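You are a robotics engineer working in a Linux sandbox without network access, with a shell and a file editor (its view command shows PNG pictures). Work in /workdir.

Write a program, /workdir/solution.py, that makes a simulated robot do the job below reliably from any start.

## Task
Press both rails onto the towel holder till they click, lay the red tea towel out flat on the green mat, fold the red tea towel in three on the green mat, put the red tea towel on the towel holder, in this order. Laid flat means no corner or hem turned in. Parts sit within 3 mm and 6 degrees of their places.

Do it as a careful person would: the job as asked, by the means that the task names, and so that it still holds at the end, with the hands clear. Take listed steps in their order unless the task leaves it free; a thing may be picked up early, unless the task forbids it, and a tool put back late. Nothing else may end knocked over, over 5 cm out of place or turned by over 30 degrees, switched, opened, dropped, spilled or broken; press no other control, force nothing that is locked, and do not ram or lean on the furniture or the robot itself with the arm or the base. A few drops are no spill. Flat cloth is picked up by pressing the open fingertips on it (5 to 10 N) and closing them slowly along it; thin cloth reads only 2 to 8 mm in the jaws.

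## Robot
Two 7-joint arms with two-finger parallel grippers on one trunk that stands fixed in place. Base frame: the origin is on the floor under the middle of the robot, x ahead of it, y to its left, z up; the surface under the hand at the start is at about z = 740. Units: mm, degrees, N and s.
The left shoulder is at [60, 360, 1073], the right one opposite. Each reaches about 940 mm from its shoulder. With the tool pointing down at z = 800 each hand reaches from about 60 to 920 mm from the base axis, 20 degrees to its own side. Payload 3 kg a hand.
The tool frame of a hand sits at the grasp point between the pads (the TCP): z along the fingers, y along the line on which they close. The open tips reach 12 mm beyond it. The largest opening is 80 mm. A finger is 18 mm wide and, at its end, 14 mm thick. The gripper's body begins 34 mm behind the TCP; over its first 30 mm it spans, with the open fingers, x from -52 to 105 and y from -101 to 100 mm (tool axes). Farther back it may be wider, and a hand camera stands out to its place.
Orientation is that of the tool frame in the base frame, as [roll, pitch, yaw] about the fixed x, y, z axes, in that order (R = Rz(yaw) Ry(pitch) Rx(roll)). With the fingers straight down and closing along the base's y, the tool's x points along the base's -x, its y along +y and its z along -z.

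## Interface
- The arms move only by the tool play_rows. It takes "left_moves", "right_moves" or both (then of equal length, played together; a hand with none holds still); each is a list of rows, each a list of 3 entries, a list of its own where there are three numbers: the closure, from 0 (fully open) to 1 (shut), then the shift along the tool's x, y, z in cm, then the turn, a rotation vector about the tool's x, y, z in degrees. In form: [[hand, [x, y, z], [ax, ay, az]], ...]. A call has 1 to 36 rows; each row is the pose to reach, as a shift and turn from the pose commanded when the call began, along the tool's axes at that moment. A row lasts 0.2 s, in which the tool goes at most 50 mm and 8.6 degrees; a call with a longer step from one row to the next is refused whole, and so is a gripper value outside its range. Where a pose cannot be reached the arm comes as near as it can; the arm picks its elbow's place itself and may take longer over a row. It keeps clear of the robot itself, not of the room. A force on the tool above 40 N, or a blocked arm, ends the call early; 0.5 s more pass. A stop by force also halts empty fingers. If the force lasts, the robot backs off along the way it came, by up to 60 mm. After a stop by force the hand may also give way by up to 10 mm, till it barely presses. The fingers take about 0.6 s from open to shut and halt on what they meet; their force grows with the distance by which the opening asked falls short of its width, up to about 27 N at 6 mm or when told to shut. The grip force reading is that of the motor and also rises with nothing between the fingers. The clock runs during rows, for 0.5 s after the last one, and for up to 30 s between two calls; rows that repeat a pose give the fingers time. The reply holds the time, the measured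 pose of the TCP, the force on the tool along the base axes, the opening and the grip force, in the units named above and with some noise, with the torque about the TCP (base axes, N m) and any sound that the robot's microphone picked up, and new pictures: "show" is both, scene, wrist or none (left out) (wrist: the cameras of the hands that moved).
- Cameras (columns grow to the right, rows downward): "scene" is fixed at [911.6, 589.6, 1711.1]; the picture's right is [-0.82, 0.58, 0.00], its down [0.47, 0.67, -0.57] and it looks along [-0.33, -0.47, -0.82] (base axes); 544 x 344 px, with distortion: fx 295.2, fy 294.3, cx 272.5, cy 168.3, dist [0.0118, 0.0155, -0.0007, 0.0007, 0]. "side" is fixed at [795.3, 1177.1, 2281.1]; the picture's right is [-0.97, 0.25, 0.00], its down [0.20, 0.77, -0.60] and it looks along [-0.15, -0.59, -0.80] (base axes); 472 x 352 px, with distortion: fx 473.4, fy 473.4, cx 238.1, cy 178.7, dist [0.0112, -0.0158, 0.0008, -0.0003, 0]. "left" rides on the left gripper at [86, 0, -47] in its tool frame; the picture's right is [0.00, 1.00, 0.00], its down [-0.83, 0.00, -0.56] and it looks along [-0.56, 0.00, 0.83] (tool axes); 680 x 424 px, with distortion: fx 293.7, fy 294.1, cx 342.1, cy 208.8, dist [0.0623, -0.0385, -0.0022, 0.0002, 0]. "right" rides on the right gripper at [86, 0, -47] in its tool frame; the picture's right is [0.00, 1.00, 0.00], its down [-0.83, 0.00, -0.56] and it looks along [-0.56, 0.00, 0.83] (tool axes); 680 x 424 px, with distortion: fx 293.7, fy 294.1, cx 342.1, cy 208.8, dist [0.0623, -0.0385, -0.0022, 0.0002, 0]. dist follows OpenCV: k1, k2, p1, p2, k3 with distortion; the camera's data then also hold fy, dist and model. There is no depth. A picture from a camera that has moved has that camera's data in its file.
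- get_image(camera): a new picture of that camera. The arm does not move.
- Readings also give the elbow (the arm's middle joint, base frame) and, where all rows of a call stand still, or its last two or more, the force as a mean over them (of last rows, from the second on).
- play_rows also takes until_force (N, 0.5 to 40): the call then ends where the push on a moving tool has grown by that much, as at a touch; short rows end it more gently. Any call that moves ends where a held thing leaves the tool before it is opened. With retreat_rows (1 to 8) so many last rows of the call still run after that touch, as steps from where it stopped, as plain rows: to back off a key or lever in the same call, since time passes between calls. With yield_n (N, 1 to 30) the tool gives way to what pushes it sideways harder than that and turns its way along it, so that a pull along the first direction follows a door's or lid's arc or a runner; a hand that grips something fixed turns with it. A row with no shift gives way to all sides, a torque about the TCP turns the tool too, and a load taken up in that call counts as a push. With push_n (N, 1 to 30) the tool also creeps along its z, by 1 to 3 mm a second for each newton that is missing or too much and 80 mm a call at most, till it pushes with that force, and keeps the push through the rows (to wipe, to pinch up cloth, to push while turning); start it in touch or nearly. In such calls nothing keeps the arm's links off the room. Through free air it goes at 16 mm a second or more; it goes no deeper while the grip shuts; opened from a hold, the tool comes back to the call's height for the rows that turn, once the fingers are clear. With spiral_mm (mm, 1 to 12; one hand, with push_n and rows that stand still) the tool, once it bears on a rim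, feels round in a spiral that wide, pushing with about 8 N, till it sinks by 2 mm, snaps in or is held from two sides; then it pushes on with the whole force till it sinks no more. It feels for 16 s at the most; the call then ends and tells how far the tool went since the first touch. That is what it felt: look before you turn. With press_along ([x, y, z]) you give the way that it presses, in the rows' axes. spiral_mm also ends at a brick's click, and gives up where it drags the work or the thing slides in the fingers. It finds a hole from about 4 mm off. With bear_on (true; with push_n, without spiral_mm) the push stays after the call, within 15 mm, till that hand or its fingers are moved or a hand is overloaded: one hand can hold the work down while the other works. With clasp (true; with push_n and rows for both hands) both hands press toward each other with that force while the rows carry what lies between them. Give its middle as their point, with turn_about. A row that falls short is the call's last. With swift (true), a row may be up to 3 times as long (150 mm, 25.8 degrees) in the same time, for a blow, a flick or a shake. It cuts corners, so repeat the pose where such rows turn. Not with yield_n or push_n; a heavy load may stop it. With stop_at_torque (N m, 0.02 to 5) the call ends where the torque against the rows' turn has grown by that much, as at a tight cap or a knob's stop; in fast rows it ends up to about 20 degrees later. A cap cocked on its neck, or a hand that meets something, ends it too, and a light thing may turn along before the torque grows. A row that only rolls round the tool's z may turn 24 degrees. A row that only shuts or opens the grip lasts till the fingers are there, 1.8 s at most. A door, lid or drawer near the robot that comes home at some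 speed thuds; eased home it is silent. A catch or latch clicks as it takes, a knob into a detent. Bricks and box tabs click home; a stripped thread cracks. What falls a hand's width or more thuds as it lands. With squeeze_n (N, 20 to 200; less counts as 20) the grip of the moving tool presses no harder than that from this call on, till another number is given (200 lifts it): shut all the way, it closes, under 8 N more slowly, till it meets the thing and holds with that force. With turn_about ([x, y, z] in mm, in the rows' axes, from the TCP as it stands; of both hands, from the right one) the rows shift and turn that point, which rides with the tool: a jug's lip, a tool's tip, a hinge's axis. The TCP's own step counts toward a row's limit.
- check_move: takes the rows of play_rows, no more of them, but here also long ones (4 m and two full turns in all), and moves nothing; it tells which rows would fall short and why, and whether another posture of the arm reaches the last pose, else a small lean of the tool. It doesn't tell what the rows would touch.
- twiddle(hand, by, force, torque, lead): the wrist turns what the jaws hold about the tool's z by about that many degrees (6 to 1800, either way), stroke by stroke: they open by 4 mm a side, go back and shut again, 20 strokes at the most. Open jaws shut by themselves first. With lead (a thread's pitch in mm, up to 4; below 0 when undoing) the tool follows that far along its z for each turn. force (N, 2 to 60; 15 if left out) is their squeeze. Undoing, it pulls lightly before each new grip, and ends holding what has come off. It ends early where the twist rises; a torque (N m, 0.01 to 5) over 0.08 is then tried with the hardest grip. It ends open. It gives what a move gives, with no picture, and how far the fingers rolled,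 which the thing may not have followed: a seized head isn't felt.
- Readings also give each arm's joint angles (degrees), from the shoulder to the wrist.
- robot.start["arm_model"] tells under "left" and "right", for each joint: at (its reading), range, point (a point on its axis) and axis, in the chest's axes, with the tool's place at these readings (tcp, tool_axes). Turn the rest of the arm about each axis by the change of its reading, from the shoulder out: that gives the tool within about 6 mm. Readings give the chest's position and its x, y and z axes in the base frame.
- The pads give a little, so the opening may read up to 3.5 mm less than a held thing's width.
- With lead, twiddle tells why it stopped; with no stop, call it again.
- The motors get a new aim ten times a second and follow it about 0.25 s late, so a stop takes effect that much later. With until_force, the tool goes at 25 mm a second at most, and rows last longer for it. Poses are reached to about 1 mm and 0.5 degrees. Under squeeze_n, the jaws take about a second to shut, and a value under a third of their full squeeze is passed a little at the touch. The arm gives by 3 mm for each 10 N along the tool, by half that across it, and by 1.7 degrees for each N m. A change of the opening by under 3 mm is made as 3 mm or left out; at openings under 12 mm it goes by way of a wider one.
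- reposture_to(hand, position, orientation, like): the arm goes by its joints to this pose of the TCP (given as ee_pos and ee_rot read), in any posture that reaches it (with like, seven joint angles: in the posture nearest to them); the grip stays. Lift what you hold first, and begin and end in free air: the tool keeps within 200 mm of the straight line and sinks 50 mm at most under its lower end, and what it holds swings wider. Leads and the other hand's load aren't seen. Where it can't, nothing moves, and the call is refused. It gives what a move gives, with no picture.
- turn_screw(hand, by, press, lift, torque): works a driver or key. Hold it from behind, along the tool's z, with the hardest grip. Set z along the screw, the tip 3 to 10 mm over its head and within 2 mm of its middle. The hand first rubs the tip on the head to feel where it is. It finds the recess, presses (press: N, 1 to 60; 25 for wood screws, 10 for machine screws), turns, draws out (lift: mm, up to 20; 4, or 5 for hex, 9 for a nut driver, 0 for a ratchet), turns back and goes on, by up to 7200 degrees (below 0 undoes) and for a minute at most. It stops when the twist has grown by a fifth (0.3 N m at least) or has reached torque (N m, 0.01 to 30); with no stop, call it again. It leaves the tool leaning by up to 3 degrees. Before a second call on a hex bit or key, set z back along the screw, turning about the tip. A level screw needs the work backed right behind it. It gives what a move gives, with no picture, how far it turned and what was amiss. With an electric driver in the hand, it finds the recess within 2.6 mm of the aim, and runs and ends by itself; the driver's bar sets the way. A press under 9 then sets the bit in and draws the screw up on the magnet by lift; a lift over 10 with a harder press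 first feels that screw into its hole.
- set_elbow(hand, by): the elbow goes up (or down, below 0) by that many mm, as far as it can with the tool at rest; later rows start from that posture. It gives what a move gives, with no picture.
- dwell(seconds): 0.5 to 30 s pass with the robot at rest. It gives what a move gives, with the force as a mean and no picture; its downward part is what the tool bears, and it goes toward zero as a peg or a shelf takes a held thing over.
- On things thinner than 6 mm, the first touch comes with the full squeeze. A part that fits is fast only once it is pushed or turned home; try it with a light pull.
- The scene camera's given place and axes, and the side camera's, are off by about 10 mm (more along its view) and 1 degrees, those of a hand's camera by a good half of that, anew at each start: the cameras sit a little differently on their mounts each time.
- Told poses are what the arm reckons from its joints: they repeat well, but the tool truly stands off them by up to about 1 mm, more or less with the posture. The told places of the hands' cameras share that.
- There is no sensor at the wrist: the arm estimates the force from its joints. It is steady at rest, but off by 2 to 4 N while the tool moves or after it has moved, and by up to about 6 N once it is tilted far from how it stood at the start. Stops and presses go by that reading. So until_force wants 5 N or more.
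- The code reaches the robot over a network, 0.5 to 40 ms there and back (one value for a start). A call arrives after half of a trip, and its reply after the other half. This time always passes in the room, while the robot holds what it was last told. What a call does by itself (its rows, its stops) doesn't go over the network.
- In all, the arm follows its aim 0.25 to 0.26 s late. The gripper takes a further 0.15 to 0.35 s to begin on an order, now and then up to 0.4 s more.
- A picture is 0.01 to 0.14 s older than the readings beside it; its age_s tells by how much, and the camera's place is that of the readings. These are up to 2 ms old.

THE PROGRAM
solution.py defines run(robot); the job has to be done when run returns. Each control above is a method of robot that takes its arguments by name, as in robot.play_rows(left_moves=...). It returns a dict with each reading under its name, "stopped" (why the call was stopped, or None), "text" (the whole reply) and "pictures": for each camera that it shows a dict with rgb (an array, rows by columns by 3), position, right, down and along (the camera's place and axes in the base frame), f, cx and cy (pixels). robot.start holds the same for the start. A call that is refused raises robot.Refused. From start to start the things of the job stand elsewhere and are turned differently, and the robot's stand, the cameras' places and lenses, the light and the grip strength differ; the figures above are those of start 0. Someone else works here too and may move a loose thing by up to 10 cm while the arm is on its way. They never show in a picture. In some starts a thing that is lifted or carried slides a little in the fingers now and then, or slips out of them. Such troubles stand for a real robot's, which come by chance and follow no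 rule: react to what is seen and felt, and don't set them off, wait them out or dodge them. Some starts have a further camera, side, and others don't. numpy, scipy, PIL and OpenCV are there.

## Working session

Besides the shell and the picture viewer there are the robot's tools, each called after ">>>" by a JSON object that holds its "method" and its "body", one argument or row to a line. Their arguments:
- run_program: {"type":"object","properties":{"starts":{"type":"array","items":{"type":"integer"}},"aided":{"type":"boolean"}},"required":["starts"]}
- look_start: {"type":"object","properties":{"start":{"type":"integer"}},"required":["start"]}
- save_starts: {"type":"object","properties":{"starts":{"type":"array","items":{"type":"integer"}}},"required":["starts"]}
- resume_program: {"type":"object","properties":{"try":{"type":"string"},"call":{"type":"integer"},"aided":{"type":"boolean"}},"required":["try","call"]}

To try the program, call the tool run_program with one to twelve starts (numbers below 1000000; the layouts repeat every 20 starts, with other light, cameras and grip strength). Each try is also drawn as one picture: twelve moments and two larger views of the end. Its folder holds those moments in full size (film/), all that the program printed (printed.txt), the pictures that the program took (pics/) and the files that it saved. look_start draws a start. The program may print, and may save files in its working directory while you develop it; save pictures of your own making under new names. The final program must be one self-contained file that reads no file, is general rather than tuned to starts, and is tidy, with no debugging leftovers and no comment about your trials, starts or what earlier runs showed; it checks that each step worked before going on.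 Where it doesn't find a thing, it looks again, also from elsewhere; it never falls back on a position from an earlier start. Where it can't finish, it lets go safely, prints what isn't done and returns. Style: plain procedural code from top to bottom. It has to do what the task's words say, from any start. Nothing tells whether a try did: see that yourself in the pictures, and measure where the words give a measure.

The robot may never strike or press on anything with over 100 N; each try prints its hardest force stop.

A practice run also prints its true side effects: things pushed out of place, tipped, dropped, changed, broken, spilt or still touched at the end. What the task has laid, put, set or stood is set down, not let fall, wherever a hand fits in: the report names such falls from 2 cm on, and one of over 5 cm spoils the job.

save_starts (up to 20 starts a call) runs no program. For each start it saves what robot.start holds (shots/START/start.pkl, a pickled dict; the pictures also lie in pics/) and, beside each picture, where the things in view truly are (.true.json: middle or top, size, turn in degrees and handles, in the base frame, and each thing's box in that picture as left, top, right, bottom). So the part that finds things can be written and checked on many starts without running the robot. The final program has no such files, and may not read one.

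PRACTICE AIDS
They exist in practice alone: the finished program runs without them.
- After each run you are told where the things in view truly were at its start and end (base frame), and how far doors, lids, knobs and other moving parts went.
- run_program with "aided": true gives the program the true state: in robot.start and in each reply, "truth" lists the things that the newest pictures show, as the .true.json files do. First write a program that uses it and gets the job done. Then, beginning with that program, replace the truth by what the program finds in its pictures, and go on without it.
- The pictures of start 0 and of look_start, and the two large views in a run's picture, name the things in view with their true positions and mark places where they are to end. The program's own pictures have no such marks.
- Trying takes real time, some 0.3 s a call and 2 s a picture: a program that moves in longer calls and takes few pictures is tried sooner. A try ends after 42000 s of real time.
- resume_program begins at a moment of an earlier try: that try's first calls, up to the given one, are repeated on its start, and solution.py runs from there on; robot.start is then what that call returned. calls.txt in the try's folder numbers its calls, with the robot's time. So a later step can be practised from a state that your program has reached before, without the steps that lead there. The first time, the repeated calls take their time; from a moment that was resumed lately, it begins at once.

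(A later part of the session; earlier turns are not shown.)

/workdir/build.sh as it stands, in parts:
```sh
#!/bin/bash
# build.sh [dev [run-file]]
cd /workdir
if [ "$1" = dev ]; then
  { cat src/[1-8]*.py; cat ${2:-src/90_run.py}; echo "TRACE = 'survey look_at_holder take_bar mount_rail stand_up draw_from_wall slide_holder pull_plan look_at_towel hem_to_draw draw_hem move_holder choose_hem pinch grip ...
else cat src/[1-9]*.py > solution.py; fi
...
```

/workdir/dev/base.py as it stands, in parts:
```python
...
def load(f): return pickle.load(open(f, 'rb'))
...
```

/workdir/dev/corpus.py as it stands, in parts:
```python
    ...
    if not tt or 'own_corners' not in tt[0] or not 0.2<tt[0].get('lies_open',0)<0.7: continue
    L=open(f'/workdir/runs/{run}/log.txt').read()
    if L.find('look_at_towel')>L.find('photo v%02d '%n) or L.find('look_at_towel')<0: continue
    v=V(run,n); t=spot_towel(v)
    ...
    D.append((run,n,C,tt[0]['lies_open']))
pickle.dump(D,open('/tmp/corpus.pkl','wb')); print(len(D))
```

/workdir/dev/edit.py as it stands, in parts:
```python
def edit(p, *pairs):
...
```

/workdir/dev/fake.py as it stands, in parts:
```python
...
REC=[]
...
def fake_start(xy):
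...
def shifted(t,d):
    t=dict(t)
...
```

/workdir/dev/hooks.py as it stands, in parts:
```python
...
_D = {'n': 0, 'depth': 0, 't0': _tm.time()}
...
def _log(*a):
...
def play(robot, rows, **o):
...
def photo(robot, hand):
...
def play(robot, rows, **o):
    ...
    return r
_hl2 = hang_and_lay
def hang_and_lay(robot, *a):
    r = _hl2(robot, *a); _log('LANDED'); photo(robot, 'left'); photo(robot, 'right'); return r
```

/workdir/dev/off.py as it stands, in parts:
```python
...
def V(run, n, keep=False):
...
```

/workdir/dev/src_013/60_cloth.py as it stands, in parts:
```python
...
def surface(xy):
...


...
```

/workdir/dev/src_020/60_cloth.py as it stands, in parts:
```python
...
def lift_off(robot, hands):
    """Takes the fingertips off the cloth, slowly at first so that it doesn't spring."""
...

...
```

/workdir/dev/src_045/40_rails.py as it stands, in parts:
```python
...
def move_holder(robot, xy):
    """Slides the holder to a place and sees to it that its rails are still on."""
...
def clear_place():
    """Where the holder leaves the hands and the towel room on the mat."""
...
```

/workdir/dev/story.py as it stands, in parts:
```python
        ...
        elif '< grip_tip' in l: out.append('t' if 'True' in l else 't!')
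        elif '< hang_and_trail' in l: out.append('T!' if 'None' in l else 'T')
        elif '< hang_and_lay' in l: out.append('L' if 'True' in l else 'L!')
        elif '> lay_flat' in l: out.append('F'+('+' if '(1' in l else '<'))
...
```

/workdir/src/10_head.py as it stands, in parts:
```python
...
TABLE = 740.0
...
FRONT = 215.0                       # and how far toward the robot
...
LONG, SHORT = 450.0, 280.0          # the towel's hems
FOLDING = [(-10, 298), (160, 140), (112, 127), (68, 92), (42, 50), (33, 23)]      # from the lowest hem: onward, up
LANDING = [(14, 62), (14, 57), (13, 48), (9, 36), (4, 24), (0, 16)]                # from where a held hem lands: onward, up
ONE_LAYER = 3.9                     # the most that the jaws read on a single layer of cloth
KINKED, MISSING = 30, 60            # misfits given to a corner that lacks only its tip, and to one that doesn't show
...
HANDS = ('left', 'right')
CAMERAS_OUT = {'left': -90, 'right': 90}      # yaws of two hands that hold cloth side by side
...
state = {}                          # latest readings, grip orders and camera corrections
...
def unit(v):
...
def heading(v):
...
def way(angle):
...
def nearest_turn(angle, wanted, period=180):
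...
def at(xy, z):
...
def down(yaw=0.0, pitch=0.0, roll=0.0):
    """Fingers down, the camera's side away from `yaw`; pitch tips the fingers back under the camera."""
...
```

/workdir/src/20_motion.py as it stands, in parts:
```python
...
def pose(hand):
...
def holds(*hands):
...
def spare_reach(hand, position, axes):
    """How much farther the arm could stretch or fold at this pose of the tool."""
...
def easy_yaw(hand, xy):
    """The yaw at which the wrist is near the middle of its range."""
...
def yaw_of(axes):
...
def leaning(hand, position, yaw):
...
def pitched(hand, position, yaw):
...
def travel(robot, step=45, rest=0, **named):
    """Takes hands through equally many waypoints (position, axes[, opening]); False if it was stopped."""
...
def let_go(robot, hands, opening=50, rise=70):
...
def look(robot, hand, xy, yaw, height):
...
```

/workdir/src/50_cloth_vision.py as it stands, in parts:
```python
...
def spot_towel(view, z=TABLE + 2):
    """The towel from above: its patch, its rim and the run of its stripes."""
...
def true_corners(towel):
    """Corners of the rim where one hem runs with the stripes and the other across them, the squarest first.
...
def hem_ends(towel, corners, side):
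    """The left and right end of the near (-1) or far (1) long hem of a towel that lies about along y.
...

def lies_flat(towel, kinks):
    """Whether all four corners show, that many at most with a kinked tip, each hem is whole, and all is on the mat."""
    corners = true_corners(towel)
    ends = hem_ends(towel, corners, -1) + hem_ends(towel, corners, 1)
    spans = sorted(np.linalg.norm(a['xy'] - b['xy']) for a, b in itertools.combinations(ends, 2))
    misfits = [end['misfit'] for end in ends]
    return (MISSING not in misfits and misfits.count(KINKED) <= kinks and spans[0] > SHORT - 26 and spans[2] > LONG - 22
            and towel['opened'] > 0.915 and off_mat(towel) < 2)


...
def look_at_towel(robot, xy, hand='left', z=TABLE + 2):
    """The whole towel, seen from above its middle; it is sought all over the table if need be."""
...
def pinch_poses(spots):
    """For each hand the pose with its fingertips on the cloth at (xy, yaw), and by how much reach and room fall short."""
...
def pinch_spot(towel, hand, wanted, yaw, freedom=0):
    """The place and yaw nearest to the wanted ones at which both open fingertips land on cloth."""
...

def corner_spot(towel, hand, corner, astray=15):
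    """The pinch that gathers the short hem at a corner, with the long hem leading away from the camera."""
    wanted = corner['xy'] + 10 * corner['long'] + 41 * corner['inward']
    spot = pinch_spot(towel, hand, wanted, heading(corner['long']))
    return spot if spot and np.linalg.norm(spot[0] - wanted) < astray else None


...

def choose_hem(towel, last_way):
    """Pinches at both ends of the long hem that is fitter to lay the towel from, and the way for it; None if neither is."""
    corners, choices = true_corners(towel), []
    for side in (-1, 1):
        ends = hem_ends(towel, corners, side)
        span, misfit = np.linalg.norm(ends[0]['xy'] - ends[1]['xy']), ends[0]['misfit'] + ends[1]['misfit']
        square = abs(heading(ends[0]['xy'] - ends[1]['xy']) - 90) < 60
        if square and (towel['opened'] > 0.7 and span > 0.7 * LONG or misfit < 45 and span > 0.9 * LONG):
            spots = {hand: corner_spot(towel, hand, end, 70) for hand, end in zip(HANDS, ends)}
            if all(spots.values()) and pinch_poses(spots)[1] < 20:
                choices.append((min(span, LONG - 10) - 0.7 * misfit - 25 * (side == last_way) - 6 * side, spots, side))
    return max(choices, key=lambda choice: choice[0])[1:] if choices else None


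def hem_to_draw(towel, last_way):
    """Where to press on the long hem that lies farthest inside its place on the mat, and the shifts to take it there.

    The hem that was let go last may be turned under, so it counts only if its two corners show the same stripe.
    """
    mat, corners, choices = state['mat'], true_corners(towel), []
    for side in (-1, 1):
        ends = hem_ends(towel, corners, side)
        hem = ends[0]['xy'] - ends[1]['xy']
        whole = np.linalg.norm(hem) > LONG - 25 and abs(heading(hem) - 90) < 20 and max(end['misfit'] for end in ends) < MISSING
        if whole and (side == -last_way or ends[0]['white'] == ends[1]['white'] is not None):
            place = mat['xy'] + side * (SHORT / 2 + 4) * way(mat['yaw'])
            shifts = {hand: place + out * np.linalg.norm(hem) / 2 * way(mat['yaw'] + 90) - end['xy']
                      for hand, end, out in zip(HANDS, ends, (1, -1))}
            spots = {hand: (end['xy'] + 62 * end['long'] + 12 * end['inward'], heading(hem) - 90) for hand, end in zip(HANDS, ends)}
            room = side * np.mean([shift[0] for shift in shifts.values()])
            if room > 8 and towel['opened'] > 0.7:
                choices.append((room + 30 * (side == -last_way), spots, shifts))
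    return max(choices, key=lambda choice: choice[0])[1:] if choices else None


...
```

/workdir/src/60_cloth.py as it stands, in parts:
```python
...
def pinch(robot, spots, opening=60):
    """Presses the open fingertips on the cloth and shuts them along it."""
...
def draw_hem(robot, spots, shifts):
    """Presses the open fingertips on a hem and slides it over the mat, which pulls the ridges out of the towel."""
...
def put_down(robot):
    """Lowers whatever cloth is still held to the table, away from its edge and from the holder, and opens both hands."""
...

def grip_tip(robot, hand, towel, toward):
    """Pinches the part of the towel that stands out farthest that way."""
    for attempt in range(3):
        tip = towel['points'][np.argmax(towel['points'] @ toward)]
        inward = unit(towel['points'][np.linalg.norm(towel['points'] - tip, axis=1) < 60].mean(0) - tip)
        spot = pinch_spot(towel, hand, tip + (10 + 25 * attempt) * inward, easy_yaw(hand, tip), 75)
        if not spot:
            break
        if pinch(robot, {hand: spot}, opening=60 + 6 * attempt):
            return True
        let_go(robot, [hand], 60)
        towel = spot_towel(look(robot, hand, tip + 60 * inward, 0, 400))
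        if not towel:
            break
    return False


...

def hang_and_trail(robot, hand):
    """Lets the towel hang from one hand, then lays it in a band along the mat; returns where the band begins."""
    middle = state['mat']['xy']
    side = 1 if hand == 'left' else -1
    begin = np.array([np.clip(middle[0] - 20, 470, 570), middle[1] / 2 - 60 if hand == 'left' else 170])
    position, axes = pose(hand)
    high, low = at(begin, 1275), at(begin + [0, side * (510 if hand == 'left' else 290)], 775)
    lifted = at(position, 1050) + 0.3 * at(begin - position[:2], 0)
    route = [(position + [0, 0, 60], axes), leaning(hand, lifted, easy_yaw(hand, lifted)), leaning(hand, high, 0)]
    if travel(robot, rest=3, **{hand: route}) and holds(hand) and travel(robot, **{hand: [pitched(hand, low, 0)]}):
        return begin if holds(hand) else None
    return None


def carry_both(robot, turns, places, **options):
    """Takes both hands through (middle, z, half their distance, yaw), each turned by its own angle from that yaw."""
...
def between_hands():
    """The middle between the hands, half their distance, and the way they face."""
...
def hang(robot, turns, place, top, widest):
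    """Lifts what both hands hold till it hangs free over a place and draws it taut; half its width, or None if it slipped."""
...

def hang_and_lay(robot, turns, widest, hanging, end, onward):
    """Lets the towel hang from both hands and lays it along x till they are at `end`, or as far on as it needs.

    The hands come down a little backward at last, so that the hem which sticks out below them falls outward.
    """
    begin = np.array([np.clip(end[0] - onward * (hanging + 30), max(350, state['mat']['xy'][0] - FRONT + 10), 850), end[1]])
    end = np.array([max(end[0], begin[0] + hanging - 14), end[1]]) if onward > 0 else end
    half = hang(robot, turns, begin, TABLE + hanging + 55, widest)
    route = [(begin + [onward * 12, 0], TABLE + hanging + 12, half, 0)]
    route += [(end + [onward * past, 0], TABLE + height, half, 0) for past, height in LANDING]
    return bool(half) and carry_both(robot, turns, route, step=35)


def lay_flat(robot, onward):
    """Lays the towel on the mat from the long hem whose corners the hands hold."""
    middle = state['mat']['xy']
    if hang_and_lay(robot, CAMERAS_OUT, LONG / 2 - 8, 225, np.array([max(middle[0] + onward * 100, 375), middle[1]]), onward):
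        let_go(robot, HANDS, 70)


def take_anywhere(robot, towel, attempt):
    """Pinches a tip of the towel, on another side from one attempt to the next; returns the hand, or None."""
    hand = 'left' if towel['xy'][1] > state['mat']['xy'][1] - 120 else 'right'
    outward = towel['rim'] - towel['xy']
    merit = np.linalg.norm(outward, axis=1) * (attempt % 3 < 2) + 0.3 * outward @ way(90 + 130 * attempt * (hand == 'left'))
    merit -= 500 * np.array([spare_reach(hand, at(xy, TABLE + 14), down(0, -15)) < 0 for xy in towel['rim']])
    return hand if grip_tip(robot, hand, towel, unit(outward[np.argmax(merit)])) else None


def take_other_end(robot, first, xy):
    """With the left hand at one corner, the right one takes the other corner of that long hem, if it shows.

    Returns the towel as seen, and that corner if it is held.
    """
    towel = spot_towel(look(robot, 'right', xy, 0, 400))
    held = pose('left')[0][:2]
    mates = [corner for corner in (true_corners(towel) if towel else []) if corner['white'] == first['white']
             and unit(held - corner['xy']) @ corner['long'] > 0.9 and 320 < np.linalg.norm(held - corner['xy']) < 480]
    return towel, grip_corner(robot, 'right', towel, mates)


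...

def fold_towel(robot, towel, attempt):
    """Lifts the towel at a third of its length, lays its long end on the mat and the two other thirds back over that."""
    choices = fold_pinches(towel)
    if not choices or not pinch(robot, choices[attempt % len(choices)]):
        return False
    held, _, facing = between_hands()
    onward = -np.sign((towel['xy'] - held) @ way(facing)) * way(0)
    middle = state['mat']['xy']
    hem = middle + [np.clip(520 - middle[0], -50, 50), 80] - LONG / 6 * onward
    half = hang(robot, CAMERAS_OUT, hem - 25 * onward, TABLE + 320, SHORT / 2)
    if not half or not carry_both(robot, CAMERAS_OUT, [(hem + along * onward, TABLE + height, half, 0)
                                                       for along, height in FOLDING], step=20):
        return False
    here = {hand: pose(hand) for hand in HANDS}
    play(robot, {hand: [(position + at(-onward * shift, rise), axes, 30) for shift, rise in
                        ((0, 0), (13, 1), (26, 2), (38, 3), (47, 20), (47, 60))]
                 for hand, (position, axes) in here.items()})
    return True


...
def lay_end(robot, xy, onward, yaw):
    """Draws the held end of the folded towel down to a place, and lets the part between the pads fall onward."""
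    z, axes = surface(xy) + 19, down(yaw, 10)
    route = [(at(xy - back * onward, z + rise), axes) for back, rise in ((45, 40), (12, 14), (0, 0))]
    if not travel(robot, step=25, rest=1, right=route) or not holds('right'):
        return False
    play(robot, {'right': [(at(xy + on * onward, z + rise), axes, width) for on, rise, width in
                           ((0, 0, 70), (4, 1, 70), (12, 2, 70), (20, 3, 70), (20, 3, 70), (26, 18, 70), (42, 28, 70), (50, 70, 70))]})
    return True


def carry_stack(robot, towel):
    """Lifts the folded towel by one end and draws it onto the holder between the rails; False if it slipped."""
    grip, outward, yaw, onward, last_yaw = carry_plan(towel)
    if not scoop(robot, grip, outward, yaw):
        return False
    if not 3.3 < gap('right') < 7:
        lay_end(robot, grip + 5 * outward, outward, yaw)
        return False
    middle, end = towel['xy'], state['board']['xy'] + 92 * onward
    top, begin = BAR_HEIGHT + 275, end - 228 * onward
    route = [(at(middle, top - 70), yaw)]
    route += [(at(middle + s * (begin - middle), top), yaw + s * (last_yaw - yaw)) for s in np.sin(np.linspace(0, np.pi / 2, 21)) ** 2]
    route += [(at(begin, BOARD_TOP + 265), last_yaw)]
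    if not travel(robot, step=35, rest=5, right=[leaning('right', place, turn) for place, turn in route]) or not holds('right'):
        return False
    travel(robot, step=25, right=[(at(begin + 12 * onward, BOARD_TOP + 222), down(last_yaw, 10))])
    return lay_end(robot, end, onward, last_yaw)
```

View /tmp/a.png

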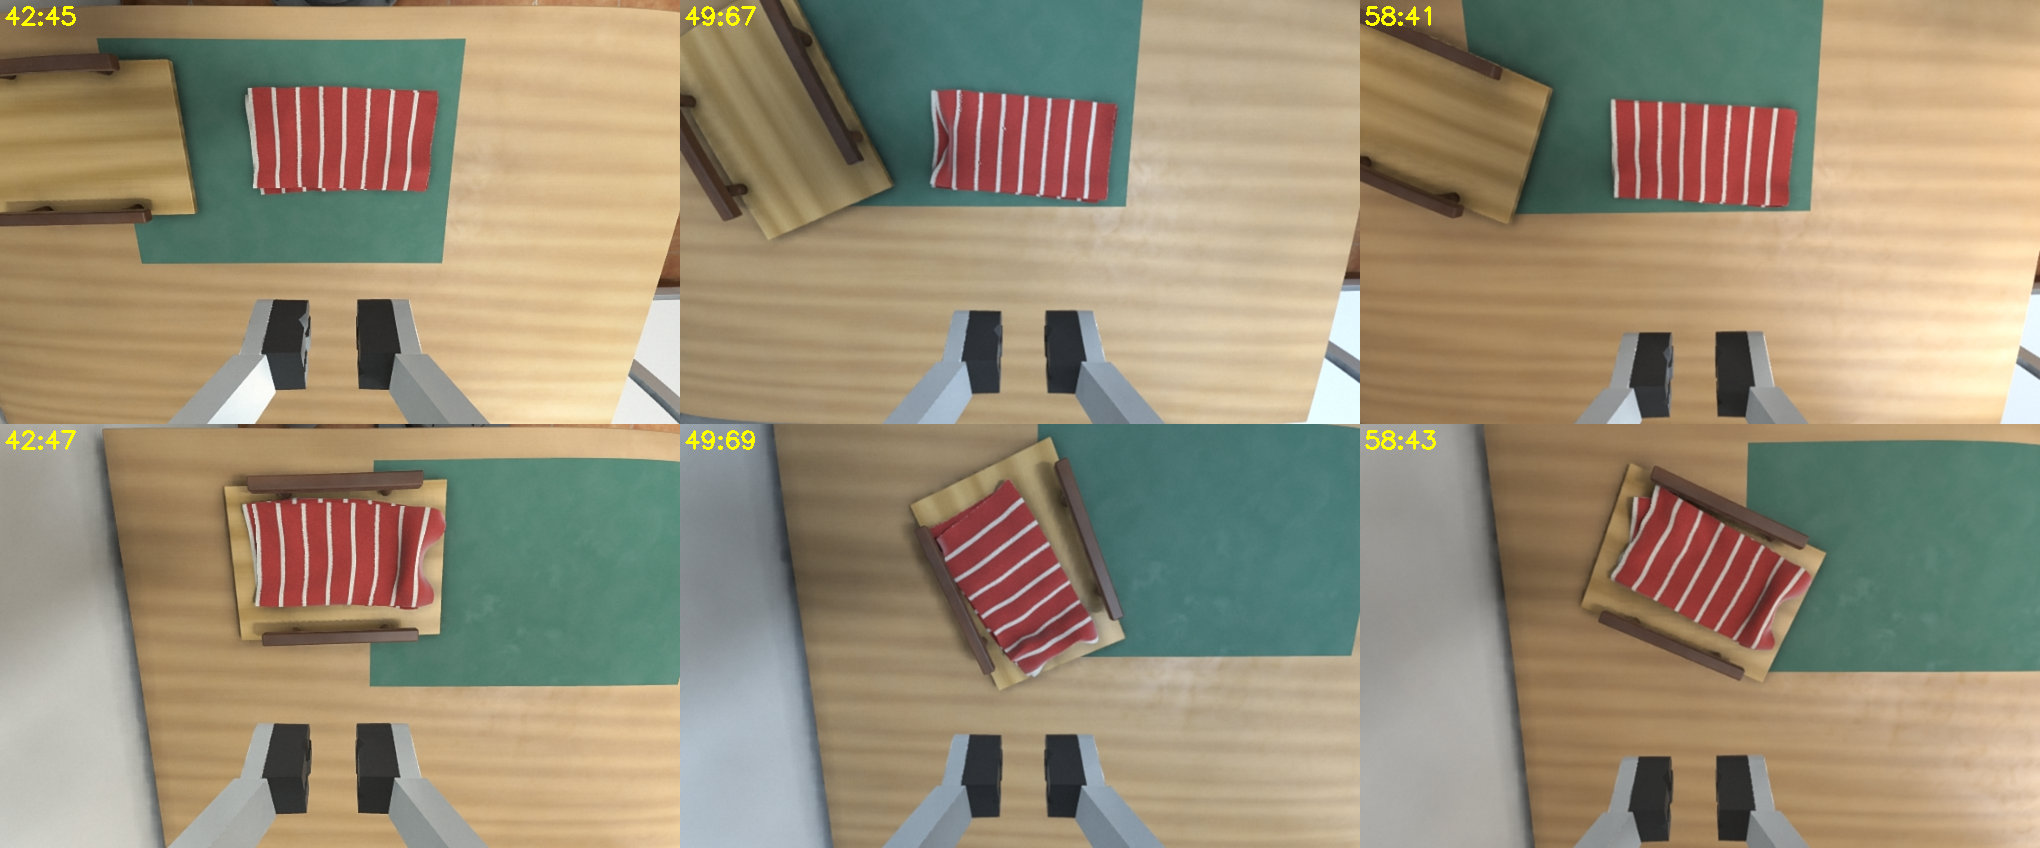

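```bash
cd /workdir; cat > /tmp/e2.py <<'E'
exec(open('dev/edit.py').read())
edit('10_head.py',
("FOLDING = [(-10, 298),","FOLDING = [(0, 296),"),
(("LANDING = ","KINKED,"),"""LANDING = [50, 46, 36, 26, 17]      # heights at which a held hem comes straight down at last
OPEN = 0.6                          # share of the towel that shows once only its hems are still amiss
"""))
edit('50_cloth_vision.py',
("def lies_flat(",'''def hem_from(towel, corner):
    """The left and right end of the long hem that leads from a true corner into the rest of the towel."""
    offsets = towel['rim'] - corner['xy']
    tip = towel['rim'][np.argmax(offsets @ corner['long'] - 0.5 * np.abs(offsets @ corner['inward']))]
    back = unit(corner['xy'] - tip)
    far = {'xy': tip, 'long': back, 'inward': unit(corner['inward'] - (corner['inward'] @ back) * back), 'misfit': MISSING}
    return sorted([corner, far], key=lambda end: -end['xy'][1])


def lies_flat('''),
(("def corner_spot(","def hem_to_draw("),'''def choose_hem(towel, last_way):
    """Pinches at both ends of the long hem that is fittest to lay the towel from, and the way along x for it, or None.

    The pinches gather the short hems, and the way keeps the same face up.
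    """
    corners, choices = true_corners(towel), []
    hems = [hem_ends(towel, corners, side) for side in (-1, 1) if towel['opened'] > OPEN]
    for ends in hems + [hem_from(towel, corner) for corner in corners if corner['misfit'] < 12]:
        hem = ends[0]['xy'] - ends[1]['xy']
        span, side = np.linalg.norm(hem), -np.sign(ends[0]['inward'] @ way(heading(hem) - 90))
        if not 0.7 * LONG < span < LONG + 15 or abs(heading(hem) - 90) > 65:
            continue
        wanted = [end['xy'] + 10 * end['long'] + 41 * end['inward'] for end in ends]
        spots = {hand: pinch_spot(towel, hand, xy, heading(end['long'])) for hand, xy, end in zip(HANDS, wanted, ends)}
        if all(spots.values()) and pinch_poses(spots)[1] < 20:
            astray = max(np.linalg.norm(spot[0] - xy) for spot, xy in zip(spots.values(), wanted))
            misfit = ends[0]['misfit'] + ends[1]['misfit']
            if astray < 90:
                choices.append((min(span, LONG - 30) - astray / 2 - misfit - 90 * (side == last_way) - 10 * side, spots, side))
    return max(choices, key=lambda choice: choice[0])[1:] if choices else None


'''),
("""    The hem that was let go last may be turned under, so it counts only if its two corners show the same stripe.
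    \"\"\"
    mat, corners, choices = state['mat'], true_corners(towel), []
    for side in (-1, 1):
        ends = hem_ends(towel, corners, side)
        hem = ends[0]['xy'] - ends[1]['xy']
""","""    The hem that was let go last may be turned under, so it counts only if the short hems are nearly whole.
    \"\"\"
    mat, corners, choices = state['mat'], true_corners(towel), []
    hems = {side: hem_ends(towel, corners, side) for side in (-1, 1)}
    breadth = min(np.linalg.norm(near['xy'] - far['xy']) for near, far in zip(*hems.values()))
    for side, ends in hems.items():
        hem = ends[0]['xy'] - ends[1]['xy']
"""),
("(side == -last_way or ends[0]['white'] == ends[1]['white'] is not None):","(side == -last_way or breadth > 230 and ends[0]['white'] == ends[1]['white'] is not None):"),
("room > 8 and towel['opened'] > 0.7:","room > 8 and towel['opened'] > OPEN + 0.08:"))
edit('60_cloth.py',
(("def grip_tip(","def hang_and_trail("),'''def grip_tip(robot, hand, towel, tip):
    """Pinches the towel as near to a point of its rim as both fingertips fit, and farther in if that fails."""
    for attempt in range(3):
        tip = towel['rim'][np.argmin(np.linalg.norm(towel['rim'] - tip, axis=1))]
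        inward = unit(towel['points'][np.linalg.norm(towel['points'] - tip, axis=1) < 60].mean(0) - tip)
        spot = pinch_spot(towel, hand, tip + (5 + 25 * attempt) * inward, easy_yaw(hand, tip), 75)
        if not spot:
            break
        if pinch(robot, {hand: spot}, opening=56 + 6 * attempt):
            return True
        let_go(robot, [hand], 60)
        towel = spot_towel(look(robot, hand, tip + 60 * inward, 0, 400))
        if not towel:
            break
    return False


'''),
("""leaning(hand, high, 0)]
    if travel(robot, rest=3, **{hand: route}) and holds(hand) and travel(robot, **{hand: [pitched(hand, low, 0)]}):
""","""leaning(hand, high, yaw)]
    if travel(robot, rest=3, **{hand: route}) and holds(hand) and travel(robot, **{hand: [pitched(hand, low, yaw)]}):
"""),
("""    side = 1 if hand == 'left' else -1
    begin =""","""    side, yaw = (1, -70) if hand == 'left' else (-1, 70)
    begin ="""),
(("def hang_and_lay(","def fold_towel("),'''def hang_and_lay(robot, turns, widest, hanging, end, onward):
    """Lets the towel hang from both hands and lays it along x till they are at `end`, or as far on as it needs."""
    begin = np.array([np.clip(end[0] - onward * (hanging + 35), max(340, state['mat']['xy'][0] - FRONT + 10), 850), end[1]])
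    end = np.array([max(end[0], begin[0] + hanging), end[1]]) if onward > 0 else end
    half = hang(robot, turns, begin, TABLE + hanging + 55, widest)
    return bool(half) and carry_both(robot, turns, [(end, TABLE + height, half, 0) for height in LANDING], step=35)


def lay_flat(robot, onward):
    """Lays the towel on the mat from the long hem whose corners the hands hold.

    The fingertips open pressed on it, the inner one standing still, so that the outer one draws the pinched cloth flat.
    """
    middle = state['mat']['xy']
    if hang_and_lay(robot, CAMERAS_OUT, LONG / 2 - 8, 225, np.array([max(middle[0] + onward * 55, 375), middle[1]]), onward):
        steps = [(0, 0)] * 4 + [(7, 14), (14, 28), (21, 42), (28, 56), (34, 56), (40, 56), (46, 56), (46, 56)]
        play(robot, {hand: [(pose(hand)[0] + [onward * shift, 0, 0], pose(hand)[1], opening) for shift, opening in steps]
                     for hand in HANDS}, push_n=6)
        lift_off(robot, HANDS)


def first_tip(towel, hand, attempt):
    """A true corner within the hand's reach; else, and every third time, a tip on another side than before."""
    corners = [corner['xy'] for corner in true_corners(towel) if corner['misfit'] < 18 and attempt % 3 < 2]
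    outward = towel['rim'] - towel['xy']
    merit = np.linalg.norm(outward, axis=1) * (attempt % 3 < 2) + 0.3 * outward @ way(90 + 130 * attempt * (hand == 'left'))
    tips = corners + list(towel['rim'][np.argsort(-merit)])
    return next((xy for xy in tips if spare_reach(hand, at(xy, TABLE + 14), down(0, -15)) > 0), tips[0])


def open_out(robot, towel, attempt):
    """Works toward a lie in which a long hem shows.

    Hung by any part and trailed, the towel ends in a corner. Held there too, it hangs folded on the line between
    the hands, and laid down like that it shows other corners with their hems.
    """
    middle = state['mat']['xy']
    hand = 'left' if towel['xy'][1] > middle[1] - 120 else 'right'
    begin = hang_and_trail(robot, hand) if grip_tip(robot, hand, towel, first_tip(towel, hand, attempt)) else None
    towel = hand == 'left' and begin is not None and spot_towel(look(robot, 'right', begin + [0, 110], 0, 400))
    if towel and grip_tip(robot, 'right', towel, towel['rim'][np.argmin(towel['rim'][:, 1])]):
        turns = {hand: nearest_turn(yaw_of(pose(hand)[1]) - between_hands()[2], CAMERAS_OUT[hand], 360) for hand in HANDS}
        hang_and_lay(robot, turns, 240, 245, np.array([max(middle[0] + 90, 620), middle[1] / 2 + 30]), 1)


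def spread_towel(robot, xy):
    """Works the towel till it lies flat on the mat; returns how it lies then."""
    last_way, attempts, lays, open_lays, draws = 0, 0, 0, 0, 0
    for _ in range(40):
        towel = look_at_towel(robot, xy)
        if not towel or lies_flat(towel, open_lays // 3):
            return towel
        if state['board']['xy'][1] > clear_place()[1] + 35 and np.linalg.norm(towel['xy'] - state['board']['xy']) > 200:
            if not move_holder(robot, clear_place()):
                break
            continue
        drawing = hem_to_draw(towel, last_way) if draws < 2 else None
        hem = choose_hem(towel, last_way) if not drawing and lays < (10 if towel['opened'] > OPEN else 2) else None
        if drawing:
            draw_hem(robot, *drawing)
            draws += 1
        elif hem:
            spots, last_way = hem
            lays, open_lays, draws = lays + 1, open_lays + (towel['opened'] > OPEN), 0
            if pinch(robot, spots, 56):
                lay_flat(robot, last_way)
        else:
            open_out(robot, towel, attempts)
            last_way, attempts, lays, draws = 0, attempts + 1, 0, 0
        put_down(robot)
        xy = state['mat']['xy'] + [20, 20 if drawing or hem else 50]
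    return None


'''),
("hem - 25 * onward, TABLE + 320","hem - 5 * onward, TABLE + 320"),
("""    route = [(at(xy - back * onward, z + rise), axes) for back, rise in ((45, 40), (12, 14), (0, 0))]
""","""    route = [(at(xy - back * onward, z + rise), down(yaw, pitch)) for back, rise, pitch in ((45, 40, 0), (12, 14, 5), (0, 0, 8))]
"""),
("z, axes = surface(xy) + 19, down(yaw, 10)","z, axes = surface(xy) + 19, down(yaw, 8)"),
("BOARD_TOP + 222), down(last_yaw, 10))])","BOARD_TOP + 222), down(last_yaw))])"))
E
python3 /tmp/e2.py; grep -n "ONE_LAYER\|corner_spot\|trailing_way\|take_anywhere\|take_other_end\|grip_corner" src/*
python3 - <<'E'
s=open('/workdir/dev/hooks.py').read()
s=s[:s.index('_hl2 = hang_and_lay')]+'''_hl2 = hang_and_lay
def hang_and_lay(robot, *a):
    global LANDING
    if globals().get('STOPS') and a[2] < 240:
        _D['lay'] = _D.get('lay', int(state['mat']['xy'][0] * 7)) + 1; h = STOPS[_D['lay'] % len(STOPS)]
        LANDING = [h, h - 4] + [z for z in (46, 36, 26) if z < h - 8] + [17]
    r = _hl2(robot, *a); _log('LANDED', LANDING[0])
    if a[2] < 240: photo(robot, 'left'); photo(robot, 'right')
    return r
'''
open('/workdir/dev/hooks.py','w').write(s)
E
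cat > /tmp/t2.py <<'E'
exec(open('/workdir/dev/fake.py').read())
D=pickle.load(open('/tmp/corpus.pkl','rb')); import collections; S=collections.Counter(); t0=time.time(); worst=0
for run,n,C,op in D:
    L=open(f'/workdir/runs/{run}/log.txt').read()
    i=L.find('photo v%02d '%n); pre=L[:i]
    a,b,c=pre.rfind('< hang_and_trail'),pre.rfind('< hang_and_lay'),pre.rfind('< lay_flat')
    kind='T' if a>max(b,c) else 'F' if c>max(a,b) else 'L' if b>0 else '0'
    if kind in 'T0' or run[:3]!='045': continue
    v=V(run,n); t=spot_towel(v)
    if v['hand']!='left': continue
    t1=time.time(); r=choose_hem(t,0); worst=max(worst,time.time()-t1)
    if r:
        k=[np.linalg.norm(C[:,:2]-r[0][h][0],axis=1) for h in HANDS]; i,j=k[0].argmin(),k[1].argmin()
        best=min((max(k[0][a],k[1][3-a]),a) for a in range(4))
        S[kind,'good' if best[0]<90 else 'bad']+=1
        print(run[-2:],n,kind,op,r[1],'dist %.0f'%best[0],[r[0][h][0].round().tolist() for h in HANDS])
    else: S[kind,'none']+=1; print(run[-2:],n,kind,op,'-',[round(c['misfit']) for c in true_corners(t)])
print(S,worst)
E
python3 /tmp/t2.py
```

```text
40 25 L 0.37 1.0 dist 115 [[585.0, 179.0], [418.0, -2.0]]
40 30 L 0.52 1.0 dist 45 [[552.0, 181.0], [399.0, -164.0]]
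40 38 L 0.39 - [24]
40 43 F 0.3 - [5, 13, 17]
40 58 F 0.69 -1.0 dist 46 [[429.0, 185.0], [438.0, -217.0]]
41 50 F 0.41 - [4, 5, 5, 9]
41 56 L 0.28 - [15, 20]
41 73 F 0.65 1.0 dist 44 [[636.0, 249.0], [630.0, -157.0]]
44 34 L 0.43 1.0 dist 60 [[464.0, 180.0], [602.0, -128.0]]
44 53 L 0.32 - [15, 17]
44 55 L 0.32 - [12]
44 59 F 0.33 1.0 dist 43 [[383.0, 72.0], [383.0, -290.0]]
44 64 L 0.33 -1.0 dist 48 [[394.0, 174.0], [464.0, -179.0]]
44 68 F 0.31 - []
46 35 F 0.62 1.0 dist 44 [[608.0, 124.0], [623.0, -283.0]]
46 79 L 0.55 1.0 dist 60 [[475.0, 163.0], [572.0, -157.0]]
47 30 F 0.66 -1.0 dist 50 [[555.0, 271.0], [522.0, -120.0]]
47 33 F 0.67 1.0 dist 41 [[579.0, 217.0], [600.0, -162.0]]
47 36 F 0.67 -1.0 dist 43 [[546.0, 267.0], [528.0, -116.0]]
47 50 F 0.36 - [9]
47 55 F 0.33 - [12, 21, 25]
47 59 F 0.31 - [18]
47 64 F 0.36 - [22, 27]
47 72 F 0.33 - [15, 18]
49 30 F 0.64 1.0 dist 44 [[504.0, 74.0], [417.0, -297.0]]
49 33 F 0.56 -1.0 dist 151 [[557.0, 60.0], [473.0, -298.0]]
49 54 L 0.6 1.0 dist 53 [[566.0, 149.0], [402.0, -213.0]]
50 36 L 0.44 -1.0 dist 44 [[549.0, 195.0], [618.0, -172.0]]
50 59 F 0.4 - [5, 21]
50 64 L 0.45 -1.0 dist 69 [[507.0, 134.0], [616.0, -180.0]]
52 21 L 0.51 -1.0 dist 75 [[476.0, 235.0], [609.0, -53.0]]
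52 29 L 0.44 -1.0 dist 65 [[503.0, 250.0], [599.0, -98.0]]
52 33 F 0.63 1.0 dist 46 [[503.0, 210.0], [386.0, -189.0]]
52 43 F 0.64 1.0 dist 44 [[575.0, 249.0], [587.0, -150.0]]
52 47 F 0.27 - [5]
53 20 L 0.49 -1.0 dist 45 [[544.0, 225.0], [603.0, -160.0]]
53 23 F 0.57 1.0 dist 72 [[531.0, 138.0], [447.0, -199.0]]
53 29 F 0.43 - [4, 8, 9, 15]
53 41 F 0.4 - [3, 4, 13]
53 46 L 0.37 -1.0 dist 81 [[510.0, 194.0], [646.0, -46.0]]
53 51 L 0.47 -1.0 dist 45 [[517.0, 204.0], [633.0, -145.0]]
53 54 F 0.61 - [5, 13]
53 57 F 0.5 1.0 dist 41 [[549.0, 165.0], [415.0, -175.0]]
53 72 F 0.42 -1.0 dist 85 [[397.0, 125.0], [451.0, -193.0]]
58 23 F 0.36 - [6]
58 30 L 0.6 1.0 dist 61 [[433.0, 233.0], [525.0, -174.0]]
59 30 F 0.41 - [4, 7, 18]
59 36 L 0.33 - [7, 14]
59 46 L 0.36 1.0 dist 54 [[507.0, 149.0], [424.0, -126.0]]
59 67 L 0.37 - [6, 20, 20]
59 73 L 0.4 - [20]
Counter({('F', 'none'): 15, ('L', 'good'): 14, ('F', 'good'): 13, ('L', 'none'): 7, ('L', 'bad'): 1, ('F', 'bad'): 1}) 0.0813605785369873
```

```bash
cd /workdir; cat > /tmp/t3.py <<'E'
exec(open('/workdir/dev/fake.py').read())
for run,n0,n1 in (('045_start58',16,18),('045_start46',16,18),('045_start41',21,23),('045_start44',15,17),('045_start52',14,15)):
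    v1=V(run,n1); v=V(run,n0); t=spot_towel(v); fake_start(t['xy'])
    def photo(robot,hand): return v1
    _sp=spot_towel
    def spot_towel(view,z=742,t1=_sp(v1)): return shifted(t1,np.array([0,-50.]))
    open_out(None,t,0); print(run,state['mat']['xy'],REC,[pose(h)[0].round() for h in HANDS],[round(yaw_of(pose(h)[1])) for h in HANDS]); put_down(None)
    spot_towel=_sp
for run,n in (('045_start58',30),('045_start46',79),('045_start52',21),('045_start50',64),('045_start44',34),('045_start44',59)):
    v=V(run,n); t=spot_towel(v); fake_start(t['xy']); s,w=choose_hem(t,0); pinch(None,s,56); lay_flat(None,w); put_down(None); print(run,state['mat']['xy'],w,REC,[pose(h)[0].round() for h in HANDS])
E
python3 /tmp/t3.py; { echo "LIMIT = 6000; STOPS = (58, 46, 34)"; cat src/90_run.py; } > /tmp/run_dev.py; ./build.sh dev /tmp/run_dev.py; python3 -m pyflakes solution.py 2>/dev/null | head; rm -rf dev/src_050; cp -r src dev/src_050
```

```text
045_start58 [420.3 -53.9] [(9, 419, 31), (5, 433, 33), (10, 441, 47), (2, 439, 43), (20, 109, 32), (16, 133, 68), (11, 231, 81), (13, 155, 89), (5, 177, 193), (10, 177, 193), (2, 177, 195), (13, 95, 58), (12, 105, 127), (15, 209, 128)] [array([620., 243., 757.]), array([ 620., -237.,  757.])] [-70, 89]
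045_start46 [ 620.7 -104.4] [(11, 433, 36), (5, 504, 178), (10, 515, 178), (2, 513, 180), (21, 95, 12), (16, 114, 45), (11, 239, 12), (7, 201, 36), (5, 213, 135), (10, 213, 135), (2, 213, 137), (13, 180, 120), (6, 187, 175), (15, 228, 117)] [array([711., 218., 757.]), array([ 711., -262.,  757.])] [-76, 21]
045_start41 [619.5  45.5] [(9, 533, 145), (5, 604, 147), (10, 616, 159), (2, 614, 156), (23, 160, 13), (16, 182, 47), (13, 203, 33), (17, 179, 37), (5, 216, 118), (10, 216, 118), (2, 216, 120), (13, 190, 115), (6, 196, 174), (17, 211, 112)] [array([710., 293., 757.]), array([ 710., -187.,  757.])] [-72, -249]
045_start44 [ 469.1 -105.1] [(9, 415, 70), (5, 502, 72), (10, 511, 84), (2, 509, 81), (20, 85, 29), (16, 107, 66), (11, 230, 94), (9, 171, 111), (5, 196, 220), (10, 197, 220), (2, 196, 223), (13, 137, 58), (8, 147, 121), (15, 210, 122)] [array([620., 217., 757.]), array([ 620., -263.,  757.])] [-74, 46]
045_start52 [464.3  46.2] [(13, 489, 27), (5, 618, 40), (10, 637, 55), (2, 634, 51), (24, 157, 33), (16, 181, 67), (13, 217, 54), (9, 174, 62), (5, 194, 122), (10, 194, 122), (2, 194, 124), (15, 141, 71), (8, 150, 113), (17, 212, 115)] [array([620., 293., 757.]), array([ 620., -187.,  757.])] [-82, 41]
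045_start58 [420.3 -53.9] 1.0 [(15, 146, 79), (5, 197, 82), (10, 199, 94), (2, 198, 91), (13, 134, 55), (3, 146, 108), (16, 169, 108), (12, 171, 196), (6, 167, 196)] [array([611., 163., 837.]), array([ 611., -271.,  837.])]
045_start46 [ 620.7 -104.4] 1.0 [(16, 108, 58), (5, 144, 133), (10, 145, 144), (2, 144, 141), (12, 151, 119), (11, 164, 152), (16, 165, 119), (12, 161, 77), (6, 158, 77)] [array([722., 113., 837.]), array([ 722., -321.,  837.])]
045_start52 [464.3  46.2] -1.0 [(19, 130, 58), (5, 125, 112), (10, 126, 120), (2, 126, 117), (12, 116, 115), (12, 124, 117), (15, 158, 40), (12, 158, 26), (6, 160, 6)] [array([363., 263., 837.]), array([ 363., -171.,  837.])]
045_start50 [520.7 -53.6] -1.0 [(19, 136, 60), (5, 156, 164), (10, 156, 172), (2, 156, 169), (12, 124, 64), (11, 132, 66), (15, 182, 81), (12, 182, 70), (6, 185, 53)] [array([420., 163., 837.]), array([ 420., -271.,  837.])]
045_start44 [ 469.1 -105.1] 1.0 [(19, 135, 46), (5, 150, 124), (10, 150, 132), (2, 150, 129), (15, 112, 88), (10, 119, 99), (14, 191, 98), (12, 220, 177), (6, 220, 178)] [array([611., 112., 837.]), array([ 611., -322.,  837.])]
045_start44 [ 469.1 -105.1] 1.0 [(15, 71, 19), (5, 134, 23), (10, 140, 39), (2, 139, 35), (11, 120, 23), (8, 129, 99), (14, 191, 98), (12, 220, 177), (6, 220, 178)] [array([611., 112., 837.]), array([ 611., -322.,  837.])]
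1570 solution.py
```

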